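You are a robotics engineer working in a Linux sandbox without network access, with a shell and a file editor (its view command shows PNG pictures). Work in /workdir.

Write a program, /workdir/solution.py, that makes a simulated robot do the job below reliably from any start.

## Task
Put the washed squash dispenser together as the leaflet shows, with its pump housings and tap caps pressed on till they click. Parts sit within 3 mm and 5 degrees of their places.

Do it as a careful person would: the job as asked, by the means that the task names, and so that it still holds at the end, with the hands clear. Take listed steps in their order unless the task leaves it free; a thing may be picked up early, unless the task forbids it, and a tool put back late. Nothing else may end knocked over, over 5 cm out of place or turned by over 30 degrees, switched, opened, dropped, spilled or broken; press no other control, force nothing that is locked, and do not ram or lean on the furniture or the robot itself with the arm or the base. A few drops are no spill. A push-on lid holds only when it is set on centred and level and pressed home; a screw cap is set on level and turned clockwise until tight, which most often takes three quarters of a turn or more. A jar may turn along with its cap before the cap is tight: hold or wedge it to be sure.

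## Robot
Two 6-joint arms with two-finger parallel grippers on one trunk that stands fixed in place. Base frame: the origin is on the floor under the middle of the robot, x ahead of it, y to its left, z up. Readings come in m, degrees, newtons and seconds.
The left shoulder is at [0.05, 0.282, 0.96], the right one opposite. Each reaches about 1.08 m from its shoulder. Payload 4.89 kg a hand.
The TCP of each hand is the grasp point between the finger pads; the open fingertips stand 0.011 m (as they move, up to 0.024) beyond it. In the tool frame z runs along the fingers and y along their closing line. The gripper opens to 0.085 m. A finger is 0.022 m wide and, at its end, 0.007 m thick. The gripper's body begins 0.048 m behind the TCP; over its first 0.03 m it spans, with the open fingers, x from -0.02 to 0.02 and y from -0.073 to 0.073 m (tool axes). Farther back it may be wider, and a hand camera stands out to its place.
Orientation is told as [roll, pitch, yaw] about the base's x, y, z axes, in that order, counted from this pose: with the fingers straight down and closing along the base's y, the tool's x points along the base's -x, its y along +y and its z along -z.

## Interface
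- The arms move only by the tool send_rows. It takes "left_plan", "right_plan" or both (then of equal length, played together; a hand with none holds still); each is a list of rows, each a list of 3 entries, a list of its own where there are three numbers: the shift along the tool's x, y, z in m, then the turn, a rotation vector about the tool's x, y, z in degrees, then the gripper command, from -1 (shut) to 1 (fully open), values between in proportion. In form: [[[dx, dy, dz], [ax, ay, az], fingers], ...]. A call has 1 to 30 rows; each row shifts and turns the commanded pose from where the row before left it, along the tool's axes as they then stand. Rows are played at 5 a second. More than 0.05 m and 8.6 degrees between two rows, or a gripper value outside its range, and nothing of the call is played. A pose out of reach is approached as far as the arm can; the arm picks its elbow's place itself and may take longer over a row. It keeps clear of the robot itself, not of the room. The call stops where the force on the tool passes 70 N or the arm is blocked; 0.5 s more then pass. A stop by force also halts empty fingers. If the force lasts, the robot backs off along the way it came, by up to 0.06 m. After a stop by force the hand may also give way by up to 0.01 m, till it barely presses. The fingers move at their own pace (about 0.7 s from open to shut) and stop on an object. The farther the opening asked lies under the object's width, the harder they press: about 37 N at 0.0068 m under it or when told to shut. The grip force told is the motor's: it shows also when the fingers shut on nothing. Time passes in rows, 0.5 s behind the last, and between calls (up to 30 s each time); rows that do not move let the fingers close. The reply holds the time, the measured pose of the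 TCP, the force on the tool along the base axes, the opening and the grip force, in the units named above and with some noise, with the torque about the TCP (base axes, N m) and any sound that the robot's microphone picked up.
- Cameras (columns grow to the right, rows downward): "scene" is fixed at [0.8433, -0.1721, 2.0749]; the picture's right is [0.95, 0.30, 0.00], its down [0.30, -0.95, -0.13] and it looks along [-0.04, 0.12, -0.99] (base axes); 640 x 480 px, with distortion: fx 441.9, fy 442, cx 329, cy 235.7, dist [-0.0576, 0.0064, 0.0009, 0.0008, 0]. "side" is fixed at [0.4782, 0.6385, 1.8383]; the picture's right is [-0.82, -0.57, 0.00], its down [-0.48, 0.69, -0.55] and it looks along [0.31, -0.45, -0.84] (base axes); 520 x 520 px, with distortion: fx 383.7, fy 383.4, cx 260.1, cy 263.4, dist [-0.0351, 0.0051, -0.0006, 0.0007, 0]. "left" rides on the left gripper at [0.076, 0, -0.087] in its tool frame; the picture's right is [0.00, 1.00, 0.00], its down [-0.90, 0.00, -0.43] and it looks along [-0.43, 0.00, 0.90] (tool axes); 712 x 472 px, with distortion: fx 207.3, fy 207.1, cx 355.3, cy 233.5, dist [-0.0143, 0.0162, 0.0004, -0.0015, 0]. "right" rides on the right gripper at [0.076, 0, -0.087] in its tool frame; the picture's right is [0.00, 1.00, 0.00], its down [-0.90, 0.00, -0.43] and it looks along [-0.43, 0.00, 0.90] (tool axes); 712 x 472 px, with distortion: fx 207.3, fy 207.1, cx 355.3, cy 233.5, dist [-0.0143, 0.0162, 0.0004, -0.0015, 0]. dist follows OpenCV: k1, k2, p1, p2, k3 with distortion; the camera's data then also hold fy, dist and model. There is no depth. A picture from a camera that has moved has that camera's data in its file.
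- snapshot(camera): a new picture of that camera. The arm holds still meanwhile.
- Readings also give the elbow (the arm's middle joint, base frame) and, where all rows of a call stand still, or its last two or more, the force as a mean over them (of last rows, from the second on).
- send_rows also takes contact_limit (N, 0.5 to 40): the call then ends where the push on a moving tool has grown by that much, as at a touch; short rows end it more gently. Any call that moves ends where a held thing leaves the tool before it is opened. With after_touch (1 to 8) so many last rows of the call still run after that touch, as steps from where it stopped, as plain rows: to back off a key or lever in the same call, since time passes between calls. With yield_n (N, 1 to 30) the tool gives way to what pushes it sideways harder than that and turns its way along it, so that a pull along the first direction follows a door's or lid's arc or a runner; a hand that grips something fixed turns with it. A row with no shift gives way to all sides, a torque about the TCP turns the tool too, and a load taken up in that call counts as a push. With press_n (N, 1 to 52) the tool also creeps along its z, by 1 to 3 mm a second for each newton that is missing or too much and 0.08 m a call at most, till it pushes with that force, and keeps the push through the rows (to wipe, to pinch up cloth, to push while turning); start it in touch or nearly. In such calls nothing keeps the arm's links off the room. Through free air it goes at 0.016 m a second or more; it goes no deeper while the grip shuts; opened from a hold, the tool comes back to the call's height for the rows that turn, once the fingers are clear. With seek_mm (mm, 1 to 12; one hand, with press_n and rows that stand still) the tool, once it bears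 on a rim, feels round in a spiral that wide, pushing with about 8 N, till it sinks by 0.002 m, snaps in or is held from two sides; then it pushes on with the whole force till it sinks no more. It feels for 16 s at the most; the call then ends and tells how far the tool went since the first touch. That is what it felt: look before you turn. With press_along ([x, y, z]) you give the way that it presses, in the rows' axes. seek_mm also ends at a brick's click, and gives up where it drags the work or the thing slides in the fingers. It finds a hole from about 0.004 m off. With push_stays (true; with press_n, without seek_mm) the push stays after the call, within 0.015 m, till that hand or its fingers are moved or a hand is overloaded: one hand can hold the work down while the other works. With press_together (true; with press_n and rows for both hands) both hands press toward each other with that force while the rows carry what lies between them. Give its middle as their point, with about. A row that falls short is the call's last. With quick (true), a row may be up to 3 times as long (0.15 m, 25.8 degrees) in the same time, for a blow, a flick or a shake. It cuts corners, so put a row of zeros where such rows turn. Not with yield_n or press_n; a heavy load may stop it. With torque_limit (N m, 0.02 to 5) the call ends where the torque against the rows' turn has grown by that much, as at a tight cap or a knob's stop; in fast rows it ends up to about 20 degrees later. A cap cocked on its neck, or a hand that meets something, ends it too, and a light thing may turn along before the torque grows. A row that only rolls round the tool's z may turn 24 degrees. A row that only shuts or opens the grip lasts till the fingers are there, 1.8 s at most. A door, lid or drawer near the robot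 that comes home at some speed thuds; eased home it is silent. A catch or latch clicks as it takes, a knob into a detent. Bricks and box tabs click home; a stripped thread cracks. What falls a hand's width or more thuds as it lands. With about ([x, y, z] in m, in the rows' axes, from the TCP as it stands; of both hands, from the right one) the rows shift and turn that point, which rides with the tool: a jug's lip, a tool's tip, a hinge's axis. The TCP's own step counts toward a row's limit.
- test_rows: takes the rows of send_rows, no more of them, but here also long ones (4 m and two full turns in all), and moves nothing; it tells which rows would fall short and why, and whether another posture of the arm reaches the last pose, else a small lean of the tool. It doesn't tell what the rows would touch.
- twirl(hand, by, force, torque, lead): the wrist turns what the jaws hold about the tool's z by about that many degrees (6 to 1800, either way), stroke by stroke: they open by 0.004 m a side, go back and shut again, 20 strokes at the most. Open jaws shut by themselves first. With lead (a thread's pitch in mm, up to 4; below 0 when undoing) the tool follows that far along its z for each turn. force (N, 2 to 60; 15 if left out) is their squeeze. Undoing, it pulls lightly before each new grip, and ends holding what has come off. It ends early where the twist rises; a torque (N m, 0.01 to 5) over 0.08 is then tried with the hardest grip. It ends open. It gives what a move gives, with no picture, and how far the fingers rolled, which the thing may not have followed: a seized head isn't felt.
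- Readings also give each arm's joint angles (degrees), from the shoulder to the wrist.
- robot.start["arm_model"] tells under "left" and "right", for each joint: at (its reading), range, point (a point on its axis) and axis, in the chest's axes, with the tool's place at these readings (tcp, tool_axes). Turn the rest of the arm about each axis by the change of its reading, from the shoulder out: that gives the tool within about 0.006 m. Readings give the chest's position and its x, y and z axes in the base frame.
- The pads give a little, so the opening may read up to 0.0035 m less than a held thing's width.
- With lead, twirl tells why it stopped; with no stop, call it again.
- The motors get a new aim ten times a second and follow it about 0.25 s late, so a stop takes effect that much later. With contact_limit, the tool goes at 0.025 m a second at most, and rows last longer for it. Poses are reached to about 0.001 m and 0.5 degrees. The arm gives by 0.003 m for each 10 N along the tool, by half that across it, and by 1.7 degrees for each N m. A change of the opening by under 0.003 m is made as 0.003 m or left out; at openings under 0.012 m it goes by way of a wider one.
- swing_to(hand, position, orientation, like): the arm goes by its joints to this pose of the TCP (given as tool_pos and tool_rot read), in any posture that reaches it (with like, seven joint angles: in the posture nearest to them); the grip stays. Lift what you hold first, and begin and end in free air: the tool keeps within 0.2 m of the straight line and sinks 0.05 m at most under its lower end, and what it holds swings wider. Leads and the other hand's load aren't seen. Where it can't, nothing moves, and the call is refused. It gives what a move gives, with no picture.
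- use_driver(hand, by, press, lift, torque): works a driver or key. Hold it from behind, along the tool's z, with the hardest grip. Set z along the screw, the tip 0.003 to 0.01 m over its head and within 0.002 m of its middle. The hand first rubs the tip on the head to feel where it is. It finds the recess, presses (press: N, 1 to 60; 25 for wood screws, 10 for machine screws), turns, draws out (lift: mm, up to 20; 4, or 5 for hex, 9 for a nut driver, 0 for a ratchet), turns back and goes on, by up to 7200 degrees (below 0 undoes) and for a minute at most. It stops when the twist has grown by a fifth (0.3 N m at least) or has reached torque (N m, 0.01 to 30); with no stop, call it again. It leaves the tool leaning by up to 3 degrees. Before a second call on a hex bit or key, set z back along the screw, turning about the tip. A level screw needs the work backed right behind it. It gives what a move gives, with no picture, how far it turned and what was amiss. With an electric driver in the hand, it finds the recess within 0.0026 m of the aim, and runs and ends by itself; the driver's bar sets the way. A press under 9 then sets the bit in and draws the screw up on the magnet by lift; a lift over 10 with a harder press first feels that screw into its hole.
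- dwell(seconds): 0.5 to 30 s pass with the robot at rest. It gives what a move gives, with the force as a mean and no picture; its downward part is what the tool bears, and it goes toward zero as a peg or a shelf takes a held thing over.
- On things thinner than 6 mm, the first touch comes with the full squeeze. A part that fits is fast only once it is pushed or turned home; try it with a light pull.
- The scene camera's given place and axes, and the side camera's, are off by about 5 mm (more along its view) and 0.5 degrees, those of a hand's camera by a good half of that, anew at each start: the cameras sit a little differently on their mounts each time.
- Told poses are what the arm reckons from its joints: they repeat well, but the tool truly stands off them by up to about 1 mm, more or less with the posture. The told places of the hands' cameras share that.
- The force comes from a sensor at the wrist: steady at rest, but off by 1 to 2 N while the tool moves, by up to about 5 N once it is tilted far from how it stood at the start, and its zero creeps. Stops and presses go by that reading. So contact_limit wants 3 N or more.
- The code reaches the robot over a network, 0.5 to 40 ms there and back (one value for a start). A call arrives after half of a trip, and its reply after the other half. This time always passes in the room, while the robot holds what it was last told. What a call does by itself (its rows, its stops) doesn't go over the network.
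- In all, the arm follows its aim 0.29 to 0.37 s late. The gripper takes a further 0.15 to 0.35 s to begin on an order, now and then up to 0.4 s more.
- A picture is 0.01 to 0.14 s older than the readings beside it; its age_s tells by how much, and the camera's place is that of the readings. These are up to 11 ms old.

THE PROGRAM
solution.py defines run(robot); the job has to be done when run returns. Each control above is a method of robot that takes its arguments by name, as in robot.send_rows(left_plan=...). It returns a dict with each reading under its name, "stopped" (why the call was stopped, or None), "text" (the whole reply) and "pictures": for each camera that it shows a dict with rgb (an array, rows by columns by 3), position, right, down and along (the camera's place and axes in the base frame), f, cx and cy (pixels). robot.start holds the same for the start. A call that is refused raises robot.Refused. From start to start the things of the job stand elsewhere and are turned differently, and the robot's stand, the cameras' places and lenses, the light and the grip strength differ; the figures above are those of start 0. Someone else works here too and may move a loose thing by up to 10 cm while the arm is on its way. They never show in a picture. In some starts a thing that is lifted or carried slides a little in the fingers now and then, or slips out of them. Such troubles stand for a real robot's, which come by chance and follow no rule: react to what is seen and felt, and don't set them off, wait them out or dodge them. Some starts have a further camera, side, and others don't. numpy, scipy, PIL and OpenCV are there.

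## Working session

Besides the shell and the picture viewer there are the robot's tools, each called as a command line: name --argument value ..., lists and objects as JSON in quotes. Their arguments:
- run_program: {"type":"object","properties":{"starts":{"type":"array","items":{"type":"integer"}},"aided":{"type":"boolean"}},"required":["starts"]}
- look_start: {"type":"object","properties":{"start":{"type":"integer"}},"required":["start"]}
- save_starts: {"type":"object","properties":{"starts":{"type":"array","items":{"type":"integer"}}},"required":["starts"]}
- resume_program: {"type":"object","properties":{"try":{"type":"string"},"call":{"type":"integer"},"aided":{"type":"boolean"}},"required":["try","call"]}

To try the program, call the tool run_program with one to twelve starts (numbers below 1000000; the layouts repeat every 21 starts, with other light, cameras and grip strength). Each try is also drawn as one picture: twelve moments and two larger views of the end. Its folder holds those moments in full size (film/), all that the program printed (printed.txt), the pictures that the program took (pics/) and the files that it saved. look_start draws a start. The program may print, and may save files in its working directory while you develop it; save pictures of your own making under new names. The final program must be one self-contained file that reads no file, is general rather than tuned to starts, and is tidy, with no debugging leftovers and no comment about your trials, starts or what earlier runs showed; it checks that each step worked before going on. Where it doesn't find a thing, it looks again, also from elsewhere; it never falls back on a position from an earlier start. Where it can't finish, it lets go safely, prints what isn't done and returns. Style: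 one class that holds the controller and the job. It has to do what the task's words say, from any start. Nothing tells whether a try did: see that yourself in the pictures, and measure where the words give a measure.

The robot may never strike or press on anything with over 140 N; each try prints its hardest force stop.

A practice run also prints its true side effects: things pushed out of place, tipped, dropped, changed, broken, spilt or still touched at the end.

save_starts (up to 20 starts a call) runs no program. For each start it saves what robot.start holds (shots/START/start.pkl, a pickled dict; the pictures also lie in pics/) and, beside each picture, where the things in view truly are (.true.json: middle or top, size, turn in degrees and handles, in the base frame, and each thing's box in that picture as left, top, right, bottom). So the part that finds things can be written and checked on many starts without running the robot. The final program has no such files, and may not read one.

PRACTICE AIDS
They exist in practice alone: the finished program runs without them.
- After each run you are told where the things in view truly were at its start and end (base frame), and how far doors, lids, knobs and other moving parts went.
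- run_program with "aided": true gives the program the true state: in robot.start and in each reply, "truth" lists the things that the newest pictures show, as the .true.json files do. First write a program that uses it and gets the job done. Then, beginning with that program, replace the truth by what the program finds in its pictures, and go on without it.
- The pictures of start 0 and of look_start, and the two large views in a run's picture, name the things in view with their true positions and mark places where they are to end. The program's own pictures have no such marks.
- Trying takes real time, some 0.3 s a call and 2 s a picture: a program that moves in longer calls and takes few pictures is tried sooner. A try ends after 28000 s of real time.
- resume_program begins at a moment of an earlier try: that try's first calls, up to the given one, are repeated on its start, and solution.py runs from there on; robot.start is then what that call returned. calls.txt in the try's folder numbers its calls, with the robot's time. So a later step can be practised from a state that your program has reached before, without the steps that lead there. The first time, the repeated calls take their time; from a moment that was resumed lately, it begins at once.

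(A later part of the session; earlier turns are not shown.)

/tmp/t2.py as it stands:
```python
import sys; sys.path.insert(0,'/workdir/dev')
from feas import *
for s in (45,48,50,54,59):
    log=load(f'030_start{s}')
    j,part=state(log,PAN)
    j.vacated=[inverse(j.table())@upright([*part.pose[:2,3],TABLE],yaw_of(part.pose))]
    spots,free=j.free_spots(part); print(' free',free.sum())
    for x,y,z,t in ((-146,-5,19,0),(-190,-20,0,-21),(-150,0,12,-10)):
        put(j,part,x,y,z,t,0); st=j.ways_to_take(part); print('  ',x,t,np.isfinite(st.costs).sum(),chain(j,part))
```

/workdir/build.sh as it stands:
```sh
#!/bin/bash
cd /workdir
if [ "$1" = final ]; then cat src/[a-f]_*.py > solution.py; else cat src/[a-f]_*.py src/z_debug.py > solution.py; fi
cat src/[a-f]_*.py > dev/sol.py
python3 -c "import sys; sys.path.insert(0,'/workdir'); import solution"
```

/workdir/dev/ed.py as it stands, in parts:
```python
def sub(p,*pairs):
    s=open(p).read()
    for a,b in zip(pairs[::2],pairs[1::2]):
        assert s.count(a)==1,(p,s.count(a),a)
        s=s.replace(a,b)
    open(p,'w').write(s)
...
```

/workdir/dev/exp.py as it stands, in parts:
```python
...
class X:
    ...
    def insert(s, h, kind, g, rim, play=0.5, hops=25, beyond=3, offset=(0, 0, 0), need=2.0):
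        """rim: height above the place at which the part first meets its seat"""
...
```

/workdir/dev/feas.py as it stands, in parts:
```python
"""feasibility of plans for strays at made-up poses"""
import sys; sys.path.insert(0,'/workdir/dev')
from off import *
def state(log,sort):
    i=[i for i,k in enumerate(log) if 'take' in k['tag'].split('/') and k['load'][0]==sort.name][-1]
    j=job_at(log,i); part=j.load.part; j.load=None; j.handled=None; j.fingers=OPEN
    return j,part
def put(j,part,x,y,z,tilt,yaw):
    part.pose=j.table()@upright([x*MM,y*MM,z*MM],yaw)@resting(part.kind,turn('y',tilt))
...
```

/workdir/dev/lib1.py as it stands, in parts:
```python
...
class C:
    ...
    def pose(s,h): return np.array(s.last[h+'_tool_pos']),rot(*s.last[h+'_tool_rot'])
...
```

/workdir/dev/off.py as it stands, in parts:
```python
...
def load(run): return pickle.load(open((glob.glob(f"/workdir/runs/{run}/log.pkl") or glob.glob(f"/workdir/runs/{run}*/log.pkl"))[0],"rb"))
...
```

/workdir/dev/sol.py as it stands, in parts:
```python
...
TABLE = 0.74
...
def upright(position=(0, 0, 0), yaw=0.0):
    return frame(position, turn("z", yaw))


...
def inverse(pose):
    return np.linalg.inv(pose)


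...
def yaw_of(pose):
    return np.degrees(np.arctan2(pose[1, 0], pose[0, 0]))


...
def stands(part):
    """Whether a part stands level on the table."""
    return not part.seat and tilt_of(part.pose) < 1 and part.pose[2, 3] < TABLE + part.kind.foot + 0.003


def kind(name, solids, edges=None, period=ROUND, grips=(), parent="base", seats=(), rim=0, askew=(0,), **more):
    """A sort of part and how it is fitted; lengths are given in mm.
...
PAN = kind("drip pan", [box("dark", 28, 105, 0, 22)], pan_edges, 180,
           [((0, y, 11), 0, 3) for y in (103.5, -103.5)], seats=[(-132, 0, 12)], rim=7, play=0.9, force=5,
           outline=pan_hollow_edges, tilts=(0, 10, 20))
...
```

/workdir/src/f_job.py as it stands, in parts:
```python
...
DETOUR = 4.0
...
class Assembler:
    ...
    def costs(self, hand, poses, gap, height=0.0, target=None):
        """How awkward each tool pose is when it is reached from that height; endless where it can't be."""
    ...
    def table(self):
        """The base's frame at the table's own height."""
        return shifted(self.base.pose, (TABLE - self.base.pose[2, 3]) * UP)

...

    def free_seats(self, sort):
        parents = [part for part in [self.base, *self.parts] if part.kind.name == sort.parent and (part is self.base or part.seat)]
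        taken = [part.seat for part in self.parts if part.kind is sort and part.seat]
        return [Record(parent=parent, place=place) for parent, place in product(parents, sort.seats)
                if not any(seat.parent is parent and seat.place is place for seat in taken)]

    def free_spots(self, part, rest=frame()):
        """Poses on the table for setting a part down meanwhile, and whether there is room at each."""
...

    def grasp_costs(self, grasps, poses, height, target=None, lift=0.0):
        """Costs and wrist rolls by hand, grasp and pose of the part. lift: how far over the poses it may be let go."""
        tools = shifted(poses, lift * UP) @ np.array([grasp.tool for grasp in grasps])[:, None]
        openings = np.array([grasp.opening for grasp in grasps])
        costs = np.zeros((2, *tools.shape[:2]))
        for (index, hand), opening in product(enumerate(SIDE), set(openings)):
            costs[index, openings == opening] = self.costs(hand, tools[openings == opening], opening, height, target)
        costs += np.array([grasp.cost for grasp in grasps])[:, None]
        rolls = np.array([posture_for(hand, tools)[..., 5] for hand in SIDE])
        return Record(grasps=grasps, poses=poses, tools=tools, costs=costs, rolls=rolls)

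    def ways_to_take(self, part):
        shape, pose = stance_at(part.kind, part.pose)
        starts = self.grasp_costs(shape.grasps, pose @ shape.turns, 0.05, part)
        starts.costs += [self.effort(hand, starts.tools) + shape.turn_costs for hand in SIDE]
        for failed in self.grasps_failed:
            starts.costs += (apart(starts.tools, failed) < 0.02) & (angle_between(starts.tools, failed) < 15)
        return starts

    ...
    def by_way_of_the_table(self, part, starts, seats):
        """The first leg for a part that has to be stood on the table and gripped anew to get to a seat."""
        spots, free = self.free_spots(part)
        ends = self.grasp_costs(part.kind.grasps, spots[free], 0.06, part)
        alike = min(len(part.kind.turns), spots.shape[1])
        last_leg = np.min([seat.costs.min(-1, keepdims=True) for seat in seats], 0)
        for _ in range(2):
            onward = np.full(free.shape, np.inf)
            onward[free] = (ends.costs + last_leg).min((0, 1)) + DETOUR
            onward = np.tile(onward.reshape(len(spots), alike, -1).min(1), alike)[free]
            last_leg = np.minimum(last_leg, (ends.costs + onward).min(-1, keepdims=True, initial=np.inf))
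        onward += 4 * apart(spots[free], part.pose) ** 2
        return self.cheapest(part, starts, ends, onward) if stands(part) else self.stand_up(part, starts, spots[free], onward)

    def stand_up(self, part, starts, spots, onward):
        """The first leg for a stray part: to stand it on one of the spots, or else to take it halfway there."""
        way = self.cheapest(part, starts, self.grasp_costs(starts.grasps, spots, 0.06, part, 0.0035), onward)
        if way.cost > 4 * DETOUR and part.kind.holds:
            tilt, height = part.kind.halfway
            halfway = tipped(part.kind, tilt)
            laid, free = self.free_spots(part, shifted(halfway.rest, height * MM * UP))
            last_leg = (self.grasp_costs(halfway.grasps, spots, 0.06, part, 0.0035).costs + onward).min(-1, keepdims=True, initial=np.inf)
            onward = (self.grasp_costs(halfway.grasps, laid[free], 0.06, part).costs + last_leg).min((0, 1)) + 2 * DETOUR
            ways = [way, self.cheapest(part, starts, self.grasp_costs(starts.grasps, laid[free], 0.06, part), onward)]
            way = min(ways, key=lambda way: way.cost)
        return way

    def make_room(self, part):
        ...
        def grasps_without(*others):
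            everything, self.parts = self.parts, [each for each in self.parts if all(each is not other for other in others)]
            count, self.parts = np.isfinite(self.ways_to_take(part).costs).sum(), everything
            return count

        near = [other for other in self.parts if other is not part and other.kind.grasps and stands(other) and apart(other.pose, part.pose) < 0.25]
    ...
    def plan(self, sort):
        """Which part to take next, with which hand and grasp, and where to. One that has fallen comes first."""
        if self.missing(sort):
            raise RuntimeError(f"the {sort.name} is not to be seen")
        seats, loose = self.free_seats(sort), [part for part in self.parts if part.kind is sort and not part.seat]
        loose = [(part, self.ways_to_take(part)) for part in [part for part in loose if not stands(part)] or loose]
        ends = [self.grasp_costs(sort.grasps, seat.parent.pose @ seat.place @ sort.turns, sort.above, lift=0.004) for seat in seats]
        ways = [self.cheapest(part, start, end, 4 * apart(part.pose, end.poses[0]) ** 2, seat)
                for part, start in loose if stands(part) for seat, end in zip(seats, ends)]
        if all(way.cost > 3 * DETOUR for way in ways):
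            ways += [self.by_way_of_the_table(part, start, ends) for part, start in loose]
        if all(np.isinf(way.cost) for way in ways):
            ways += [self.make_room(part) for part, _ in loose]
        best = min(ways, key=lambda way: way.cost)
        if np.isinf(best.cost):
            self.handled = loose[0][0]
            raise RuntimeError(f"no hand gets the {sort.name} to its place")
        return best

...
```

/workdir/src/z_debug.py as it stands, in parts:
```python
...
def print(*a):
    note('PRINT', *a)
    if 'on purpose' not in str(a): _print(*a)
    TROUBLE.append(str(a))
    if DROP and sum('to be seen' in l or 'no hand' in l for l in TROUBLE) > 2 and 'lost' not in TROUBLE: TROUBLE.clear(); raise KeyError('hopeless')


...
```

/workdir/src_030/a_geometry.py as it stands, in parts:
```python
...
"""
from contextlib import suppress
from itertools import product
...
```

```bash
cd /workdir && cat > /tmp/t8.py <<'E'
import sys; sys.path.insert(0,'/workdir/dev')
from feas import *
log=load('030_start45'); j,part=state(log,PAN)
j.vacated=[inverse(j.table())@upright([*part.pose[:2,3],TABLE],yaw_of(part.pose))]
put(j,part,-146,-5,19,0,0); st=j.ways_to_take(part)
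print(st.costs.round(0).min(-1))
spots,free=j.free_spots(part); e=j.grasp_costs(st.grasps,spots[free],0.06,part,0.0035); print(e.costs.min(-1).round(0))
ends=[j.grasp_costs(PAN.grasps, seat.parent.pose @ seat.place @ PAN.turns, PAN.above, lift=0.004) for seat in j.free_seats(PAN)]; print(ends[0].costs.min(-1).round(0))
E
python3 /tmp/t8.py
```

```text
[[ 2.  2. inf  2. inf  3.  2.  2.  2.  2.  0.  0.  1.  1.  2.  2.  2.  2.  2.  2.]
 [ 1.  1.  2.  2.  3.  3.  2.  2.  2.  2. inf  2. inf  2. inf  4.  2.  2.  2.  2.]]
[[0. 0. 0. 1. 1. 1. 2. 1. 1. 1. 0. 0. 0. 1. 1. 1. 2. 1. 1. 1.]
 [0. 0. 1. 1. 1. 1. 2. 1. 1. 1. 0. 0. 1. 1. 1. 1. 2. 1. 1. 1.]]
[[inf inf inf inf inf inf inf inf inf inf inf inf inf inf inf inf inf inf inf inf]
 [inf inf inf inf inf inf inf inf inf inf inf inf inf inf inf inf inf inf inf inf]]
```

```bash
cd /workdir && python3 - <<'E'
import sys; sys.path.insert(0,'/workdir/dev')
from ed import *
sub('/workdir/src/a_geometry.py','from contextlib import suppress','from contextlib import contextmanager, suppress')
p='/workdir/src/f_job.py'
sub(p,'''    def free_seats(self, sort):
''','''    @contextmanager
    def leaving_out(self, *parts):
        """Reckon for a while as if these parts were gone."""
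        everything, self.parts = self.parts, [each for each in self.parts if all(each is not part for part in parts)]
        try:
            yield
        finally:
            self.parts = everything

    def free_seats(self, sort):
''','''    def grasp_costs(self, grasps, poses, height, target=None, lift=0.0):''','''    def grasp_costs(self, grasps, poses, height=0.06, target=None, lift=0.0):''',
'ends = self.grasp_costs(part.kind.grasps, spots[free], 0.06, part)','ends = self.grasp_costs(part.kind.grasps, spots[free])',
'self.grasp_costs(starts.grasps, spots, 0.06, part, 0.0035), onward)','self.grasp_costs(starts.grasps, spots, lift=0.0035), onward)',
'self.grasp_costs(halfway.grasps, spots, 0.06, part, 0.0035)','self.grasp_costs(halfway.grasps, spots, lift=0.0035)',
'self.grasp_costs(halfway.grasps, laid[free], 0.06, part)','self.grasp_costs(halfway.grasps, laid[free])',
'self.grasp_costs(starts.grasps, laid[free], 0.06, part)','self.grasp_costs(starts.grasps, laid[free])',
'''            everything, self.parts = self.parts, [each for each in self.parts if all(each is not other for other in others)]
            count, self.parts = np.isfinite(self.ways_to_take(part).costs).sum(), everything
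            return count
''','''            with self.leaving_out(*others):
                return np.isfinite(self.ways_to_take(part).costs).sum()
''',
'''        loose = [(part, self.ways_to_take(part)) for part in [part for part in loose if not stands(part)] or loose]
        ends = [self.grasp_costs(sort.grasps, seat.parent.pose @ seat.place @ sort.turns, sort.above, lift=0.004) for seat in seats]
''','''        fallen = [part for part in loose if not stands(part)]
        loose = [(part, self.ways_to_take(part)) for part in fallen or loose]
        with self.leaving_out(*fallen):
            ends = [self.grasp_costs(sort.grasps, seat.parent.pose @ seat.place @ sort.turns, sort.above, lift=0.004) for seat in seats]
''','''        if all(way.cost > 3 * DETOUR for way in ways):
            ways += [self.by_way_of_the_table(part, start, ends) for part, start in loose]
''','''        for part, start in loose if all(way.cost > 3 * DETOUR for way in ways) else ():
            with self.leaving_out(part):
                ways.append(self.by_way_of_the_table(part, start, ends))
''')
E
./build.sh; python3 /tmp/t2.py | paste - - - -; time python3 dev/feas.py 030_start58
```

```text
 free 10	   -146 0 35 ['5:40>40', '1:40>40']	   -190 -21 40 ['5:61>40', '1:40>40']	   -150 -10 33 ['6:50>40', '1:40>40']
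 free 22	   -146 0 35 ['5:40>40', '1:40>40']	   -190 -21 40 ['6:61>40', '1:40>40']	   -150 -10 34 ['6:50>40', '1:40>40']
 free 8	   -146 0 34 ['5:40>40', '1:40>40']	   -190 -21 39 ['6:61>40', '1:40>40']	   -150 -10 32 ['6:50>40', '1:40>40']
 free 4	   -146 0 35 ['5:40>40', '1:40>40']	   -190 -21 41 ['6:53>32', '1:40>40']	   -150 -10 34 ['6:50>40', '1:40>40']
 free 26	   -146 0 35 ['5:40>40', '1:40>40']	   -190 -21 40 ['5:61>40', '1:40>40']	   -150 -10 33 ['6:50>40', '1:40>40']
impe -230 200 0 180 3s 23:55>75 3:40>40
cap -230 -200 0 180 7s 15:40>50 6:40>50 2:40>40
hous -220 60 0 138 20s 17:32>16 7:40>50 1:40>40 | 15:40>8 7:40>50 1:40>40 | 16:40>8 6:40>50 1:40>40 | 16:40>8 7:40>50 1:40>40
hous -220 60 0 180 5s 15:40>50 6:40>50 1:40>40
seal -60 0 142 5 6s 9:35>40 4:40>40 | 9:36>40 4:40>40 | 9:39>40 4:40>40 | 9:45>40 4:40>40
seal -60 100 135 0 2s 10:40>40 4:40>40
bush -70 30 135 0 1s 8:40>40 3:40>40
bush -70 70 135 90 7s 13:48>42 3:40>40 | 12:48>42 3:40>40 | 12:48>42 3:40>40 | 13:48>42 3:40>40
bush 30 20 135 90 38s 29:40>40 12:48>42 3:40>40 | 30:32>32 12:48>42 3:40>40 | 15:40>50 3:40>40 | 30:32>32 12:48>42 4:40>40
impe -65 40 135 180 3s 24:55>75 3:40>40
hous -132 40 33 0 1s 8:40>40 1:40>40
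hous -132 40 33 90 21s 16:40>40 7:40>50 1:40>40 | 18:48>48 6:40>50 1:40>40 | 20:40>40 6:40>50 1:40>40 | 8:40>50 1:40>40
tube -70 60 135 90 9s 7:40>50 1:40>40 | 7:40>50 1:40>40 | 8:40>50 1:40>40 | 7:40>50 1:40>40
tube -132 60 33 90 9s 8:40>50 1:40>40 | 8:40>50 1:40>40 | 13:48>42 1:40>40 | 8:40>50 1:40>40
pist -132 60 33 90 22s 26:55>55 8:40>50 1:40>40 | 26:55>55 8:40>50 1:40>40 | 14:48>42 1:40>40 | 11:48>42 1:40>40
pist -132 63 33 0 2s 5:40>40 1:40>40
cap -132 63 33 0 2s 9:55>55 1:40>40
cap -132 63 33 90 34s 17:55>55 7:40>50 1:40>40 | 19:55>55 7:40>50 1:40>40 | 21:55>55 7:40>50 2:40>40 | 9:55>35 2:40>40
cap -132 63 33 180 7s 17:55>35 6:40>50 2:40>40
cap -190 63 0 90 33s 15:40>40 6:40>50 1:40>40 | 24:40>40 7:40>50 2:40>40 | 19:40>40 7:40>50 2:40>40 | 9:48>42 2:40>40
bush -180 63 0 90 36s 15:48>42 3:40>40 | 20:55>35 3:40>40 | 31:48>48 12:48>42 3:40>40 | 17:55>35 3:40>40
bush -132 63 33 90 15s 14:48>42 3:40>40 | 14:48>42 3:40>40 | 18:55>35 3:40>40 | 14:48>42 3:40>40
seal -190 63 0 20 8s 12:40>60 4:40>40 | 11:40>60 4:40>40 | 10:40>20 4:40>40 | 10:40>20 4:40>40
bush -40 140 0 90 51s FAIL | FAIL | dispenser bowl1:40>40 17:40>50 3:40>40 | FAIL
impe -40 152 0 0 1s dispenser bowl1:40>40 4:40>40
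real	5m45.581s
user	5m41.228s
sys	0m3.292s
```

```bash
cd /workdir && ./build.sh && rm -rf src_031 && cp -r src src_031
```

```text
(no output)
```

run_program --starts '[63,64,65,66,67,68,69,70,71,72,73,74]' --aided true

```text
start 63: the program ran to its end; ended at 5 s after 3 calls; force stops 0; side effects: none; picture: runs/031_start63/film.png
truly, at the start (base frame, m): drip pan middle [0.697, 0.001, 0.751], turned -89.0 degrees; drip grid middle [0.697, 0.286, 0.755], turned -88.0 degrees; bowl seal middle [0.74, 0.447, 0.745], turned 0.0 degrees; pump bush middle [0.749, -0.093, 0.747], turned -74.0 degrees; impeller middle [0.78, -0.327, 0.746], turned -125.0 degrees; spray tube middle [0.69, -0.357, 0.777], turned -67.0 degrees; dispenser bowl middle [0.983, 0.233, 0.808], turned -81.0 degrees; tap piston middle [0.655, -0.233, 0.762], turned -1.0 degrees; bowl lid middle [0.95, 0.413, 0.755], turned -146.0 degrees; bowl seal middle [0.784, 0.336, 0.745], turned 158.0 degrees; pump bush middle [0.779, -0.394, 0.747], turned -89.0 degrees; impeller middle [0.79, -0.464, 0.746], turned 54.0 degrees; spray tube middle [0.71, -0.403, 0.777], turned -67.0 degrees; dispenser bowl middle [0.951, -0.269, 0.808], turned -81.0 degrees; tap piston middle [0.709, -0.463, 0.762], turned -37.0 degrees; bowl lid middle [0.986, -0.453, 0.755], turned -76.0 degrees
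truly, at the end (base frame, m): drip pan middle [0.697, 0.001, 0.751], turned -89.0 degrees; drip grid middle [0.697, 0.286, 0.755], turned -88.0 degrees; bowl seal middle [0.74, 0.447, 0.745], turned 0.0 degrees; pump bush middle [0.749, -0.093, 0.747], turned -74.0 degrees; impeller middle [0.78, -0.327, 0.746], turned -125.0 degrees; spray tube middle [0.69, -0.357, 0.777], turned -67.0 degrees; dispenser bowl middle [0.983, 0.233, 0.808], turned -81.0 degrees; tap piston middle [0.655, -0.233, 0.762], turned -1.0 degrees; bowl lid middle [0.95, 0.413, 0.755], turned -146.0 degrees; bowl seal middle [0.784, 0.336, 0.745], turned 158.0 degrees; pump bush middle [0.779, -0.394, 0.747], turned -89.0 degrees; impeller middle [0.79, -0.464, 0.746], turned 54.0 degrees; spray tube middle [0.71, -0.403, 0.777], turned -67.0 degrees; dispenser bowl middle [0.951, -0.269, 0.808], turned -81.0 degrees; tap piston middle [0.709, -0.463, 0.762], turned -37.0 degrees; bowl lid middle [0.986, -0.453, 0.755], turned -76.0 degrees
uction
    return ufunc.reduce(obj, axis, dtype, out, **passkwargs)
           ~~~~~~~~~~~~^^^^^^^^^^^^^^^^^^^^^^^^^^^^^^^^^^^^^
ValueError: setting an array element with a sequence. The requested array has an inhomogeneous shape after 1 dimensions. The detected shape was (3,) + inhomogeneous part.

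 4s

start 64: the program ran to its end; ended at 5 s after 3 calls; force stops 0; side effects: none; picture: runs/031_start64/film.png
truly, at the start (base frame, m): drip pan middle [0.673, -0.039, 0.751], turned -90.0 degrees; drip grid middle [0.641, 0.301, 0.755], turned -88.0 degrees; bowl seal middle [0.778, 0.461, 0.745], turned -85.0 degrees; pump bush middle [0.639, -0.183, 0.747], turned 30.0 degrees; impeller middle [0.862, -0.373, 0.746], turned -60.0 degrees; spray tube middle [0.664, -0.334, 0.777], turned -113.0 degrees; dispenser bowl middle [0.879, 0.233, 0.808], turned -85.0 degrees; tap piston middle [0.725, -0.261, 0.762], turned -66.0 degrees; bowl lid middle [0.983, 0.433, 0.755], turned 35.0 degrees; bowl seal middle [0.67, 0.526, 0.745], turned -129.0 degrees; pump bush middle [0.62, -0.222, 0.747], turned 120.0 degrees; impeller middle [0.775, -0.33, 0.746], turned -154.0 degrees; spray tube middle [0.645, -0.381, 0.777], turned -113.0 degrees; dispenser bowl middle [1.044, -0.243, 0.808], turned 93.0 degrees; tap piston middle [0.658, -0.248, 0.762], turned 110.0 degrees; bowl lid middle [0.909, -0.522, 0.755], turned -169.0 degrees
truly, at the end (base frame, m): drip pan middle [0.673, -0.039, 0.751], turned -90.0 degrees; drip grid middle [0.641, 0.301, 0.755], turned -88.0 degrees; bowl seal middle [0.778, 0.461, 0.745], turned -85.0 degrees; pump bush middle [0.639, -0.183, 0.747], turned 30.0 degrees; impeller middle [0.862, -0.373, 0.746], turned -60.0 degrees; spray tube middle [0.664, -0.334, 0.777], turned -113.0 degrees; dispenser bowl middle [0.879, 0.233, 0.808], turned -85.0 degrees; tap piston middle [0.725, -0.261, 0.762], turned -66.0 degrees; bowl lid middle [0.983, 0.433, 0.755], turned 35.0 degrees; bowl seal middle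 [0.67, 0.526, 0.745], turned -129.0 degrees; pump bush middle [0.62, -0.222, 0.747], turned 120.0 degrees; impeller middle [0.775, -0.33, 0.746], turned -154.0 degrees; spray tube middle [0.645, -0.381, 0.777], turned -113.0 degrees; dispenser bowl middle [1.044, -0.243, 0.808], turned 93.0 degrees; tap piston middle [0.658, -0.248, 0.762], turned 110.0 degrees; bowl lid middle [0.909, -0.522, 0.755], turned -169.0 degrees
uction
    return ufunc.reduce(obj, axis, dtype, out, **passkwargs)
           ~~~~~~~~~~~~^^^^^^^^^^^^^^^^^^^^^^^^^^^^^^^^^^^^^
ValueError: setting an array element with a sequence. The requested array has an inhomogeneous shape after 1 dimensions. The detected shape was (3,) + inhomogeneous part.

 5s

start 65: the program ran to its end; ended at 6 s after 3 calls; force stops 0; side effects: none; picture: runs/031_start65/film.png
truly, at the start (base frame, m): drip pan middle [0.653, 0.129, 0.751], turned -101.0 degrees; drip grid middle [0.637, 0.401, 0.755], turned -90.0 degrees; bowl seal middle [0.712, 0.566, 0.745], turned -83.0 degrees; pump bush middle [0.771, -0.339, 0.747], turned -86.0 degrees; impeller middle [0.631, -0.074, 0.746], turned 30.0 degrees; spray tube middle [0.633, -0.267, 0.777], turned -94.0 degrees; dispenser bowl middle [0.916, 0.359, 0.808], turned -68.0 degrees; tap piston middle [0.683, -0.223, 0.762], turned 164.0 degrees; bowl lid middle [0.856, 0.549, 0.755], turned 92.0 degrees; bowl seal middle [0.721, 0.426, 0.745], turned -74.0 degrees; pump bush middle [0.69, -0.055, 0.747], turned 119.0 degrees; impeller middle [0.736, -0.124, 0.746], turned 40.0 degrees; spray tube middle [0.63, -0.317, 0.777], turned -94.0 degrees; dispenser bowl middle [0.885, -0.12, 0.808], turned -91.0 degrees; tap piston middle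 [0.871, -0.215, 0.762], turned -105.0 degrees; bowl lid middle [0.909, -0.331, 0.755], turned -21.0 degrees
truly, at the end (base frame, m): drip pan middle [0.653, 0.129, 0.751], turned -101.0 degrees; drip grid middle [0.637, 0.401, 0.755], turned -90.0 degrees; bowl seal middle [0.712, 0.566, 0.745], turned -83.0 degrees; pump bush middle [0.771, -0.339, 0.747], turned -86.0 degrees; impeller middle [0.631, -0.074, 0.746], turned 30.0 degrees; spray tube middle [0.633, -0.267, 0.777], turned -94.0 degrees; dispenser bowl middle [0.916, 0.359, 0.808], turned -68.0 degrees; tap piston middle [0.683, -0.223, 0.762], turned 164.0 degrees; bowl lid middle [0.856, 0.549, 0.755], turned 92.0 degrees; bowl seal middle [0.721, 0.426, 0.745], turned -74.0 degrees; pump bush middle [0.69, -0.055, 0.747], turned 119.0 degrees; impeller middle [0.736, -0.124, 0.746], turned 40.0 degrees; spray tube middle [0.63, -0.317, 0.777], turned -94.0 degrees; dispenser bowl middle [0.885, -0.12, 0.808], turned -91.0 degrees; tap piston middle [0.871, -0.215, 0.762], turned -105.0 degrees; bowl lid middle [0.909, -0.331, 0.755], turned -21.0 degrees
uction
    return ufunc.reduce(obj, axis, dtype, out, **passkwargs)
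           ~~~~~~~~~~~~^^^^^^^^^^^^^^^^^^^^^^^^^^^^^^^^^^^^^
ValueError: setting an array element with a sequence. The requested array has an inhomogeneous shape after 1 dimensions. The detected shape was (3,) + inhomogeneous part.

 6s

start 66: the program ran to its end; ended at 5 s after 3 calls; force stops 0; side effects: none; picture: runs/031_start66/film.png
truly, at the start (base frame, m): drip pan middle [0.641, -0.023, 0.751], turned -96.0 degrees; drip grid middle [0.639, 0.297, 0.755], turned -97.0 degrees; bowl seal middle [0.771, 0.531, 0.745], turned -137.0 degrees; pump bush middle [0.62, -0.257, 0.747], turned -80.0 degrees; impeller middle [0.827, -0.274, 0.746], turned -177.0 degrees; spray tube middle [0.641, -0.366, 0.777], turned -96.0 degrees; dispenser bowl middle [0.913, 0.234, 0.808], turned -81.0 degrees; tap piston middle [0.7, -0.456, 0.762], turned 67.0 degrees; bowl lid middle [0.983, 0.422, 0.755], turned 24.0 degrees; bowl seal middle [0.788, 0.381, 0.745], turned -61.0 degrees; pump bush middle [0.69, -0.25, 0.747], turned 37.0 degrees; impeller middle [0.751, -0.287, 0.746], turned -154.0 degrees; spray tube middle [0.636, -0.415, 0.777], turned -96.0 degrees; dispenser bowl middle [0.957, -0.25, 0.808], turned 9.0 degrees; tap piston middle [0.83, -0.321, 0.762], turned -157.0 degrees; bowl lid middle [0.82, -0.496, 0.755], turned 178.0 degrees
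truly, at the end (base frame, m): drip pan middle [0.641, -0.023, 0.751], turned -96.0 degrees; drip grid middle [0.639, 0.297, 0.755], turned -97.0 degrees; bowl seal middle [0.771, 0.531, 0.745], turned -137.0 degrees; pump bush middle [0.62, -0.257, 0.747], turned -80.0 degrees; impeller middle [0.827, -0.274, 0.746], turned -177.0 degrees; spray tube middle [0.641, -0.366, 0.777], turned -96.0 degrees; dispenser bowl middle [0.913, 0.234, 0.808], turned -81.0 degrees; tap piston middle [0.7, -0.456, 0.762], turned 67.0 degrees; bowl lid middle [0.983, 0.422, 0.755], turned 24.0 degrees; bowl seal middle [0.788, 0.381, 0.745], turned -61.0 degrees; pump bush middle [0.69, -0.25, 0.747], turned 37.0 degrees; impeller middle [0.751, -0.287, 0.746], turned -154.0 degrees; spray tube middle [0.636, -0.415, 0.777], turned -96.0 degrees; dispenser bowl middle [0.957, -0.25, 0.808], turned 9.0 degrees; tap piston middle [0.83, -0.321, 0.762], turned -157.0 degrees; bowl lid middle [0.82, -0.496, 0.755], turned 178.0 degrees
uction
    return ufunc.reduce(obj, axis, dtype, out, **passkwargs)
           ~~~~~~~~~~~~^^^^^^^^^^^^^^^^^^^^^^^^^^^^^^^^^^^^^
ValueError: setting an array element with a sequence. The requested array has an inhomogeneous shape after 1 dimensions. The detected shape was (3,) + inhomogeneous part.

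 5s

start 67: the program ran to its end; ended at 6 s after 3 calls; force stops 0; side effects: none; picture: runs/031_start67/film.png
truly, at the start (base frame, m): drip pan middle [0.667, -0.008, 0.751], turned -86.0 degrees; drip grid middle [0.643, 0.322, 0.755], turned 98.0 degrees; bowl seal middle [0.699, 0.485, 0.745], turned 154.0 degrees; pump bush middle [0.612, -0.199, 0.747], turned 33.0 degrees; impeller middle [0.738, -0.27, 0.746], turned -83.0 degrees; spray tube middle [0.669, -0.394, 0.777], turned -85.0 degrees; dispenser bowl middle [0.936, 0.272, 0.808], turned -99.0 degrees; tap piston middle [0.979, -0.43, 0.762], turned -172.0 degrees; bowl lid middle [0.896, 0.448, 0.755], turned -170.0 degrees; bowl seal middle [0.774, 0.304, 0.745], turned -95.0 degrees; pump bush middle [0.618, -0.351, 0.747], turned 76.0 degrees; impeller middle [0.728, -0.341, 0.746], turned -89.0 degrees; spray tube middle [0.673, -0.444, 0.777], turned -85.0 degrees; dispenser bowl middle [0.913, -0.275, 0.808], turned 67.0 degrees; tap piston middle [0.776, -0.4, 0.762], turned -174.0 degrees; bowl lid middle [0.833, -0.485, 0.755], turned 93.0 degrees
truly, at the end (base frame, m): drip pan middle [0.667, -0.008, 0.751], turned -86.0 degrees; drip grid middle [0.643, 0.322, 0.755], turned 98.0 degrees; bowl seal middle [0.699, 0.485, 0.745], turned 154.0 degrees; pump bush middle [0.612, -0.199, 0.747], turned 33.0 degrees; impeller middle [0.738, -0.27, 0.746], turned -83.0 degrees; spray tube middle [0.669, -0.394, 0.777], turned -85.0 degrees; dispenser bowl middle [0.936, 0.272, 0.808], turned -99.0 degrees; tap piston middle [0.979, -0.43, 0.762], turned -172.0 degrees; bowl lid middle [0.896, 0.448, 0.755], turned -170.0 degrees; bowl seal middle [0.774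, 0.304, 0.745], turned -95.0 degrees; pump bush middle [0.618, -0.351, 0.747], turned 76.0 degrees; impeller middle [0.728, -0.341, 0.746], turned -89.0 degrees; spray tube middle [0.673, -0.444, 0.777], turned -85.0 degrees; dispenser bowl middle [0.913, -0.275, 0.808], turned 67.0 degrees; tap piston middle [0.776, -0.4, 0.762], turned -174.0 degrees; bowl lid middle [0.833, -0.485, 0.755], turned 93.0 degrees
uction
    return ufunc.reduce(obj, axis, dtype, out, **passkwargs)
           ~~~~~~~~~~~~^^^^^^^^^^^^^^^^^^^^^^^^^^^^^^^^^^^^^
ValueError: setting an array element with a sequence. The requested array has an inhomogeneous shape after 1 dimensions. The detected shape was (3,) + inhomogeneous part.

 5s

start 68: the program ran to its end; ended at 5 s after 3 calls; force stops 0; side effects: none; picture: runs/031_start68/film.png
truly, at the start (base frame, m): drip pan middle [0.64, -0.088, 0.751], turned -90.0 degrees; drip grid middle [0.635, 0.366, 0.755], turned -94.0 degrees; bowl seal middle [0.769, 0.308, 0.745], turned 135.0 degrees; pump bush middle [0.791, -0.459, 0.747], turned -74.0 degrees; impeller middle [0.775, -0.372, 0.746], turned -114.0 degrees; spray tube middle [0.64, -0.459, 0.777], turned -88.0 degrees; dispenser bowl middle [0.887, 0.168, 0.808], turned -88.0 degrees; tap piston middle [0.7, -0.377, 0.762], turned 146.0 degrees; bowl lid middle [0.925, 0.395, 0.755], turned 55.0 degrees; bowl seal middle [0.776, 0.418, 0.745], turned -91.0 degrees; pump bush middle [0.767, -0.621, 0.747], turned 141.0 degrees; impeller middle [0.716, -0.48, 0.746], turned 100.0 degrees; spray tube middle [0.642, -0.509, 0.777], turned -88.0 degrees; dispenser bowl middle [0.919, -0.277, 0.808], turned -91.0 degrees; tap piston middle [1.083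, -0.342, 0.762], turned -142.0 degrees; bowl lid middle [0.914, -0.488, 0.755], turned 84.0 degrees
truly, at the end (base frame, m): drip pan middle [0.64, -0.088, 0.751], turned -90.0 degrees; drip grid middle [0.635, 0.366, 0.755], turned -94.0 degrees; bowl seal middle [0.769, 0.308, 0.745], turned 135.0 degrees; pump bush middle [0.791, -0.459, 0.747], turned -74.0 degrees; impeller middle [0.775, -0.372, 0.746], turned -114.0 degrees; spray tube middle [0.64, -0.459, 0.777], turned -88.0 degrees; dispenser bowl middle [0.887, 0.168, 0.808], turned -88.0 degrees; tap piston middle [0.7, -0.377, 0.762], turned 146.0 degrees; bowl lid middle [0.925, 0.395, 0.755], turned 55.0 degrees; bowl seal middle [0.776, 0.418, 0.745], turned -91.0 degrees; pump bush middle [0.767, -0.621, 0.747], turned 141.0 degrees; impeller middle [0.716, -0.48, 0.746], turned 100.0 degrees; spray tube middle [0.642, -0.509, 0.777], turned -88.0 degrees; dispenser bowl middle [0.919, -0.277, 0.808], turned -91.0 degrees; tap piston middle [1.083, -0.342, 0.762], turned -142.0 degrees; bowl lid middle [0.914, -0.488, 0.755], turned 84.0 degrees
uction
    return ufunc.reduce(obj, axis, dtype, out, **passkwargs)
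           ~~~~~~~~~~~~^^^^^^^^^^^^^^^^^^^^^^^^^^^^^^^^^^^^^
ValueError: setting an array element with a sequence. The requested array has an inhomogeneous shape after 1 dimensions. The detected shape was (3,) + inhomogeneous part.

 5s

start 69: the program ran to its end; ended at 5 s after 3 calls; force stops 0; side effects: none; picture: runs/031_start69/film.png
truly, at the start (base frame, m): drip pan middle [0.658, 0.014, 0.751], turned -93.0 degrees; drip grid middle [0.644, 0.251, 0.755], turned -81.0 degrees; bowl seal middle [0.688, 0.499, 0.745], turned 7.0 degrees; pump bush middle [0.595, 0.094, 0.747], turned 178.0 degrees; impeller middle [0.821, -0.262, 0.746], turned -170.0 degrees; spray tube middle [0.677, -0.419, 0.777], turned -98.0 degrees; dispenser bowl middle [0.859, 0.276, 0.808], turned 169.0 degrees; tap piston middle [0.746, -0.356, 0.762], turned -65.0 degrees; bowl lid middle [0.907, 0.478, 0.755], turned 111.0 degrees; bowl seal middle [1.043, 0.28, 0.745], turned 145.0 degrees; pump bush middle [0.63, -0.12, 0.747], turned -35.0 degrees; impeller middle [0.675, -0.287, 0.746], turned 155.0 degrees; spray tube middle [0.67, -0.468, 0.777], turned -98.0 degrees; dispenser bowl middle [0.981, -0.217, 0.808], turned -93.0 degrees; tap piston middle [0.628, -0.246, 0.762], turned -165.0 degrees; bowl lid middle [0.976, -0.391, 0.755], turned 174.0 degrees
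truly, at the end (base frame, m): drip pan middle [0.658, 0.014, 0.751], turned -93.0 degrees; drip grid middle [0.644, 0.251, 0.755], turned -81.0 degrees; bowl seal middle [0.688, 0.499, 0.745], turned 7.0 degrees; pump bush middle [0.595, 0.094, 0.747], turned 178.0 degrees; impeller middle [0.821, -0.262, 0.746], turned -170.0 degrees; spray tube middle [0.677, -0.419, 0.777], turned -98.0 degrees; dispenser bowl middle [0.859, 0.276, 0.808], turned 169.0 degrees; tap piston middle [0.746, -0.356, 0.762], turned -65.0 degrees; bowl lid middle [0.907, 0.478, 0.755], turned 111.0 degrees; bowl seal middle [1.043, 0.28, 0.745], turned 145.0 degrees; pump bush middle [0.63, -0.12, 0.747], turned -35.0 degrees; impeller middle [0.675, -0.287, 0.746], turned 155.0 degrees; spray tube middle [0.67, -0.468, 0.777], turned -98.0 degrees; dispenser bowl middle [0.981, -0.217, 0.808], turned -93.0 degrees; tap piston middle [0.628, -0.246, 0.762], turned -165.0 degrees; bowl lid middle [0.976, -0.391, 0.755], turned 174.0 degrees
uction
    return ufunc.reduce(obj, axis, dtype, out, **passkwargs)
           ~~~~~~~~~~~~^^^^^^^^^^^^^^^^^^^^^^^^^^^^^^^^^^^^^
ValueError: setting an array element with a sequence. The requested array has an inhomogeneous shape after 1 dimensions. The detected shape was (3,) + inhomogeneous part.

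 5s

start 70: the program ran to its end; ended at 5 s after 3 calls; force stops 0; side effects: none; picture: runs/031_start70/film.png
truly, at the start (base frame, m): drip pan middle [0.636, 0.003, 0.751], turned -91.0 degrees; drip grid middle [0.637, 0.325, 0.755], turned -87.0 degrees; bowl seal middle [0.799, 0.487, 0.745], turned 171.0 degrees; pump bush middle [0.619, -0.175, 0.747], turned 80.0 degrees; impeller middle [0.692, -0.215, 0.746], turned -52.0 degrees; spray tube middle [0.67, -0.411, 0.777], turned -100.0 degrees; dispenser bowl middle [0.94, 0.245, 0.808], turned -93.0 degrees; tap piston middle [0.598, -0.339, 0.762], turned 144.0 degrees; bowl lid middle [0.967, 0.443, 0.755], turned 125.0 degrees; bowl seal middle [0.731, 0.381, 0.745], turned -12.0 degrees; pump bush middle [0.762, -0.361, 0.747], turned -31.0 degrees; impeller middle [0.775, -0.436, 0.746], turned 4.0 degrees; spray tube middle [0.661, -0.46, 0.777], turned -100.0 degrees; dispenser bowl middle [0.897, -0.251, 0.808], turned -88.0 degrees; tap piston middle [0.757, -0.488, 0.762], turned -49.0 degrees; bowl lid middle [0.891, -0.425, 0.755], turned -165.0 degrees
truly, at the end (base frame, m): drip pan middle [0.636, 0.003, 0.751], turned -91.0 degrees; drip grid middle [0.637, 0.325, 0.755], turned -87.0 degrees; bowl seal middle [0.799, 0.487, 0.745], turned 171.0 degrees; pump bush middle [0.619, -0.175, 0.747], turned 80.0 degrees; impeller middle [0.692, -0.215, 0.746], turned -52.0 degrees; spray tube middle [0.67, -0.411, 0.777], turned -100.0 degrees; dispenser bowl middle [0.94, 0.245, 0.808], turned -93.0 degrees; tap piston middle [0.598, -0.339, 0.762], turned 144.0 degrees; bowl lid middle [0.967, 0.443, 0.755], turned 125.0 degrees; bowl seal middle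 [0.731, 0.381, 0.745], turned -12.0 degrees; pump bush middle [0.762, -0.361, 0.747], turned -31.0 degrees; impeller middle [0.775, -0.436, 0.746], turned 4.0 degrees; spray tube middle [0.661, -0.46, 0.777], turned -100.0 degrees; dispenser bowl middle [0.897, -0.251, 0.808], turned -88.0 degrees; tap piston middle [0.757, -0.488, 0.762], turned -49.0 degrees; bowl lid middle [0.891, -0.425, 0.755], turned -165.0 degrees
uction
    return ufunc.reduce(obj, axis, dtype, out, **passkwargs)
           ~~~~~~~~~~~~^^^^^^^^^^^^^^^^^^^^^^^^^^^^^^^^^^^^^
ValueError: setting an array element with a sequence. The requested array has an inhomogeneous shape after 1 dimensions. The detected shape was (3,) + inhomogeneous part.

 5s

start 71: the program ran to its end; ended at 5 s after 3 calls; force stops 0; side effects: none; picture: runs/031_start71/film.png
truly, at the start (base frame, m): drip pan middle [0.668, 0.044, 0.751], turned -85.0 degrees; drip grid middle [0.651, 0.348, 0.755], turned -84.0 degrees; bowl seal middle [0.771, 0.537, 0.745], turned 5.0 degrees; pump bush middle [0.77, -0.301, 0.747], turned 177.0 degrees; impeller middle [0.656, -0.256, 0.746], turned 7.0 degrees; spray tube middle [0.652, -0.345, 0.777], turned -89.0 degrees; dispenser bowl middle [0.921, 0.289, 0.808], turned -84.0 degrees; tap piston middle [0.632, -0.159, 0.762], turned -34.0 degrees; bowl lid middle [0.93, 0.518, 0.755], turned 27.0 degrees; bowl seal middle [0.755, 0.37, 0.745], turned -91.0 degrees; pump bush middle [0.707, -0.45, 0.747], turned -117.0 degrees; impeller middle [1.038, -0.322, 0.746], turned -52.0 degrees; spray tube middle [0.654, -0.395, 0.777], turned -89.0 degrees; dispenser bowl middle [0.914, -0.174, 0.808], turned -97.0 degrees; tap piston middle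 [0.846, -0.281, 0.762], turned 38.0 degrees; bowl lid middle [0.831, -0.419, 0.755], turned 70.0 degrees
truly, at the end (base frame, m): drip pan middle [0.668, 0.044, 0.751], turned -85.0 degrees; drip grid middle [0.651, 0.348, 0.755], turned -84.0 degrees; bowl seal middle [0.771, 0.537, 0.745], turned 5.0 degrees; pump bush middle [0.77, -0.301, 0.747], turned 177.0 degrees; impeller middle [0.656, -0.256, 0.746], turned 7.0 degrees; spray tube middle [0.652, -0.345, 0.777], turned -89.0 degrees; dispenser bowl middle [0.921, 0.289, 0.808], turned -84.0 degrees; tap piston middle [0.632, -0.159, 0.762], turned -34.0 degrees; bowl lid middle [0.93, 0.518, 0.755], turned 27.0 degrees; bowl seal middle [0.755, 0.37, 0.745], turned -91.0 degrees; pump bush middle [0.707, -0.45, 0.747], turned -117.0 degrees; impeller middle [1.038, -0.322, 0.746], turned -52.0 degrees; spray tube middle [0.654, -0.395, 0.777], turned -89.0 degrees; dispenser bowl middle [0.914, -0.174, 0.808], turned -97.0 degrees; tap piston middle [0.846, -0.281, 0.762], turned 38.0 degrees; bowl lid middle [0.831, -0.419, 0.755], turned 70.0 degrees
uction
    return ufunc.reduce(obj, axis, dtype, out, **passkwargs)
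           ~~~~~~~~~~~~^^^^^^^^^^^^^^^^^^^^^^^^^^^^^^^^^^^^^
ValueError: setting an array element with a sequence. The requested array has an inhomogeneous shape after 1 dimensions. The detected shape was (3,) + inhomogeneous part.

 4s

start 72: the program ran to its end; ended at 5 s after 3 calls; force stops 0; side effects: none; picture: runs/031_start72/film.png
truly, at the start (base frame, m): drip pan middle [0.66, 0.045, 0.751], turned -99.0 degrees; drip grid middle [0.624, 0.307, 0.755], turned 81.0 degrees; bowl seal middle [0.844, 0.496, 0.745], turned -161.0 degrees; pump bush middle [0.618, -0.093, 0.747], turned 56.0 degrees; impeller middle [0.676, -0.139, 0.746], turned 102.0 degrees; spray tube middle [0.628, -0.387, 0.777], turned -84.0 degrees; dispenser bowl middle [0.892, 0.229, 0.808], turned -97.0 degrees; tap piston middle [0.721, -0.559, 0.762], turned 96.0 degrees; bowl lid middle [0.933, 0.386, 0.755], turned -89.0 degrees; bowl seal middle [0.751, 0.442, 0.745], turned -119.0 degrees; pump bush middle [0.657, -0.309, 0.747], turned 116.0 degrees; impeller middle [0.723, -0.469, 0.746], turned 47.0 degrees; spray tube middle [0.633, -0.437, 0.777], turned -84.0 degrees; dispenser bowl middle [0.864, -0.22, 0.808], turned -84.0 degrees; tap piston middle [0.666, -0.269, 0.762], turned -123.0 degrees; bowl lid middle [0.942, -0.433, 0.755], turned -108.0 degrees
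truly, at the end (base frame, m): drip pan middle [0.66, 0.045, 0.751], turned -99.0 degrees; drip grid middle [0.624, 0.307, 0.755], turned 81.0 degrees; bowl seal middle [0.844, 0.496, 0.745], turned -161.0 degrees; pump bush middle [0.618, -0.093, 0.747], turned 56.0 degrees; impeller middle [0.676, -0.139, 0.746], turned 102.0 degrees; spray tube middle [0.628, -0.387, 0.777], turned -84.0 degrees; dispenser bowl middle [0.892, 0.229, 0.808], turned -97.0 degrees; tap piston middle [0.721, -0.559, 0.762], turned 96.0 degrees; bowl lid middle [0.933, 0.386, 0.755], turned -89.0 degrees; bowl seal middle [0.751, 0.442, 0.745], turned -119.0 degrees; pump bush middle [0.657, -0.309, 0.747], turned 116.0 degrees; impeller middle [0.723, -0.469, 0.746], turned 47.0 degrees; spray tube middle [0.633, -0.437, 0.777], turned -84.0 degrees; dispenser bowl middle [0.864, -0.22, 0.808], turned -84.0 degrees; tap piston middle [0.666, -0.269, 0.762], turned -123.0 degrees; bowl lid middle [0.942, -0.433, 0.755], turned -108.0 degrees
uction
    return ufunc.reduce(obj, axis, dtype, out, **passkwargs)
           ~~~~~~~~~~~~^^^^^^^^^^^^^^^^^^^^^^^^^^^^^^^^^^^^^
ValueError: setting an array element with a sequence. The requested array has an inhomogeneous shape after 1 dimensions. The detected shape was (3,) + inhomogeneous part.

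 5s

start 73: the program ran to its end; ended at 5 s after 3 calls; force stops 0; side effects: none; picture: runs/031_start73/film.png
truly, at the start (base frame, m): drip pan middle [0.665, -0.018, 0.751], turned -90.0 degrees; drip grid middle [0.658, 0.305, 0.755], turned -90.0 degrees; bowl seal middle [0.731, 0.479, 0.745], turned 141.0 degrees; pump bush middle [0.841, -0.452, 0.747], turned -61.0 degrees; impeller middle [0.667, -0.203, 0.746], turned -107.0 degrees; spray tube middle [0.653, -0.375, 0.777], turned -87.0 degrees; dispenser bowl middle [0.943, 0.257, 0.808], turned -96.0 degrees; tap piston middle [0.63, -0.479, 0.762], turned -145.0 degrees; bowl lid middle [0.939, 0.437, 0.755], turned -173.0 degrees; bowl seal middle [0.786, 0.281, 0.745], turned -180.0 degrees; pump bush middle [0.781, -0.533, 0.747], turned 164.0 degrees; impeller middle [0.72, -0.386, 0.746], turned -107.0 degrees; spray tube middle [0.656, -0.425, 0.777], turned -87.0 degrees; dispenser bowl middle [0.884, -0.255, 0.808], turned -93.0 degrees; tap piston middle [0.702, -0.451, 0.762], turned 77.0 degrees; bowl lid middle [0.977, -0.458, 0.755], turned 66.0 degrees
truly, at the end (base frame, m): drip pan middle [0.665, -0.018, 0.751], turned -90.0 degrees; drip grid middle [0.658, 0.305, 0.755], turned -90.0 degrees; bowl seal middle [0.731, 0.479, 0.745], turned 141.0 degrees; pump bush middle [0.841, -0.452, 0.747], turned -61.0 degrees; impeller middle [0.667, -0.203, 0.746], turned -107.0 degrees; spray tube middle [0.653, -0.375, 0.777], turned -87.0 degrees; dispenser bowl middle [0.943, 0.257, 0.808], turned -96.0 degrees; tap piston middle [0.63, -0.479, 0.762], turned -145.0 degrees; bowl lid middle [0.939, 0.437, 0.755], turned -173.0 degrees; bowl seal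 middle [0.786, 0.281, 0.745], turned -180.0 degrees; pump bush middle [0.781, -0.533, 0.747], turned 164.0 degrees; impeller middle [0.72, -0.386, 0.746], turned -107.0 degrees; spray tube middle [0.656, -0.425, 0.777], turned -87.0 degrees; dispenser bowl middle [0.884, -0.255, 0.808], turned -93.0 degrees; tap piston middle [0.702, -0.451, 0.762], turned 77.0 degrees; bowl lid middle [0.977, -0.458, 0.755], turned 66.0 degrees
uction
    return ufunc.reduce(obj, axis, dtype, out, **passkwargs)
           ~~~~~~~~~~~~^^^^^^^^^^^^^^^^^^^^^^^^^^^^^^^^^^^^^
ValueError: setting an array element with a sequence. The requested array has an inhomogeneous shape after 1 dimensions. The detected shape was (3,) + inhomogeneous part.

 4s

start 74: the program ran to its end; ended at 6 s after 3 calls; force stops 0; side effects: none; picture: runs/031_start74/film.png
truly, at the start (base frame, m): drip pan middle [0.65, -0.039, 0.751], turned 108.0 degrees; drip grid middle [0.648, 0.281, 0.755], turned -86.0 degrees; bowl seal middle [0.828, 0.532, 0.745], turned 150.0 degrees; pump bush middle [0.746, -0.541, 0.747], turned -18.0 degrees; impeller middle [0.728, -0.204, 0.746], turned 151.0 degrees; spray tube middle [0.641, -0.307, 0.777], turned -89.0 degrees; dispenser bowl middle [0.87, 0.23, 0.808], turned -90.0 degrees; tap piston middle [0.772, -0.343, 0.762], turned -143.0 degrees; bowl lid middle [0.987, 0.437, 0.755], turned 165.0 degrees; bowl seal middle [0.661, 0.451, 0.745], turned 128.0 degrees; pump bush middle [0.835, -0.348, 0.747], turned -146.0 degrees; impeller middle [0.771, -0.396, 0.746], turned -56.0 degrees; spray tube middle [0.641, -0.357, 0.777], turned -89.0 degrees; dispenser bowl middle [0.993, -0.243, 0.808], turned -92.0 degrees; tap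 piston middle [0.737, -0.458, 0.762], turned 77.0 degrees; bowl lid middle [0.982, -0.451, 0.755], turned -141.0 degrees
truly, at the end (base frame, m): drip pan middle [0.65, -0.039, 0.751], turned 108.0 degrees; drip grid middle [0.648, 0.281, 0.755], turned -86.0 degrees; bowl seal middle [0.828, 0.532, 0.745], turned 150.0 degrees; impeller middle [0.728, -0.204, 0.746], turned 151.0 degrees; spray tube middle [0.641, -0.307, 0.777], turned -89.0 degrees; dispenser bowl middle [0.87, 0.23, 0.808], turned -90.0 degrees; tap piston middle [0.772, -0.343, 0.762], turned -143.0 degrees; bowl lid middle [0.987, 0.437, 0.755], turned 165.0 degrees; bowl seal middle [0.661, 0.451, 0.745], turned 128.0 degrees; pump bush middle [0.835, -0.348, 0.747], turned -146.0 degrees; impeller middle [0.771, -0.396, 0.746], turned -56.0 degrees; spray tube middle [0.641, -0.357, 0.777], turned -89.0 degrees; dispenser bowl middle [0.993, -0.243, 0.808], turned -92.0 degrees; tap piston middle [0.737, -0.458, 0.762], turned 77.0 degrees; bowl lid middle [0.982, -0.451, 0.755], turned -141.0 degrees; pump housing middle [0.821, 0.355, 0.76], turned 62.0 degrees
uction
    return ufunc.reduce(obj, axis, dtype, out, **passkwargs)
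           ~~~~~~~~~~~~^^^^^^^^^^^^^^^^^^^^^^^^^^^^^^^^^^^^^
ValueError: setting an array element with a sequence. The requested array has an inhomogeneous shape after 1 dimensions. The detected shape was (3,) + inhomogeneous part.

 5s
```

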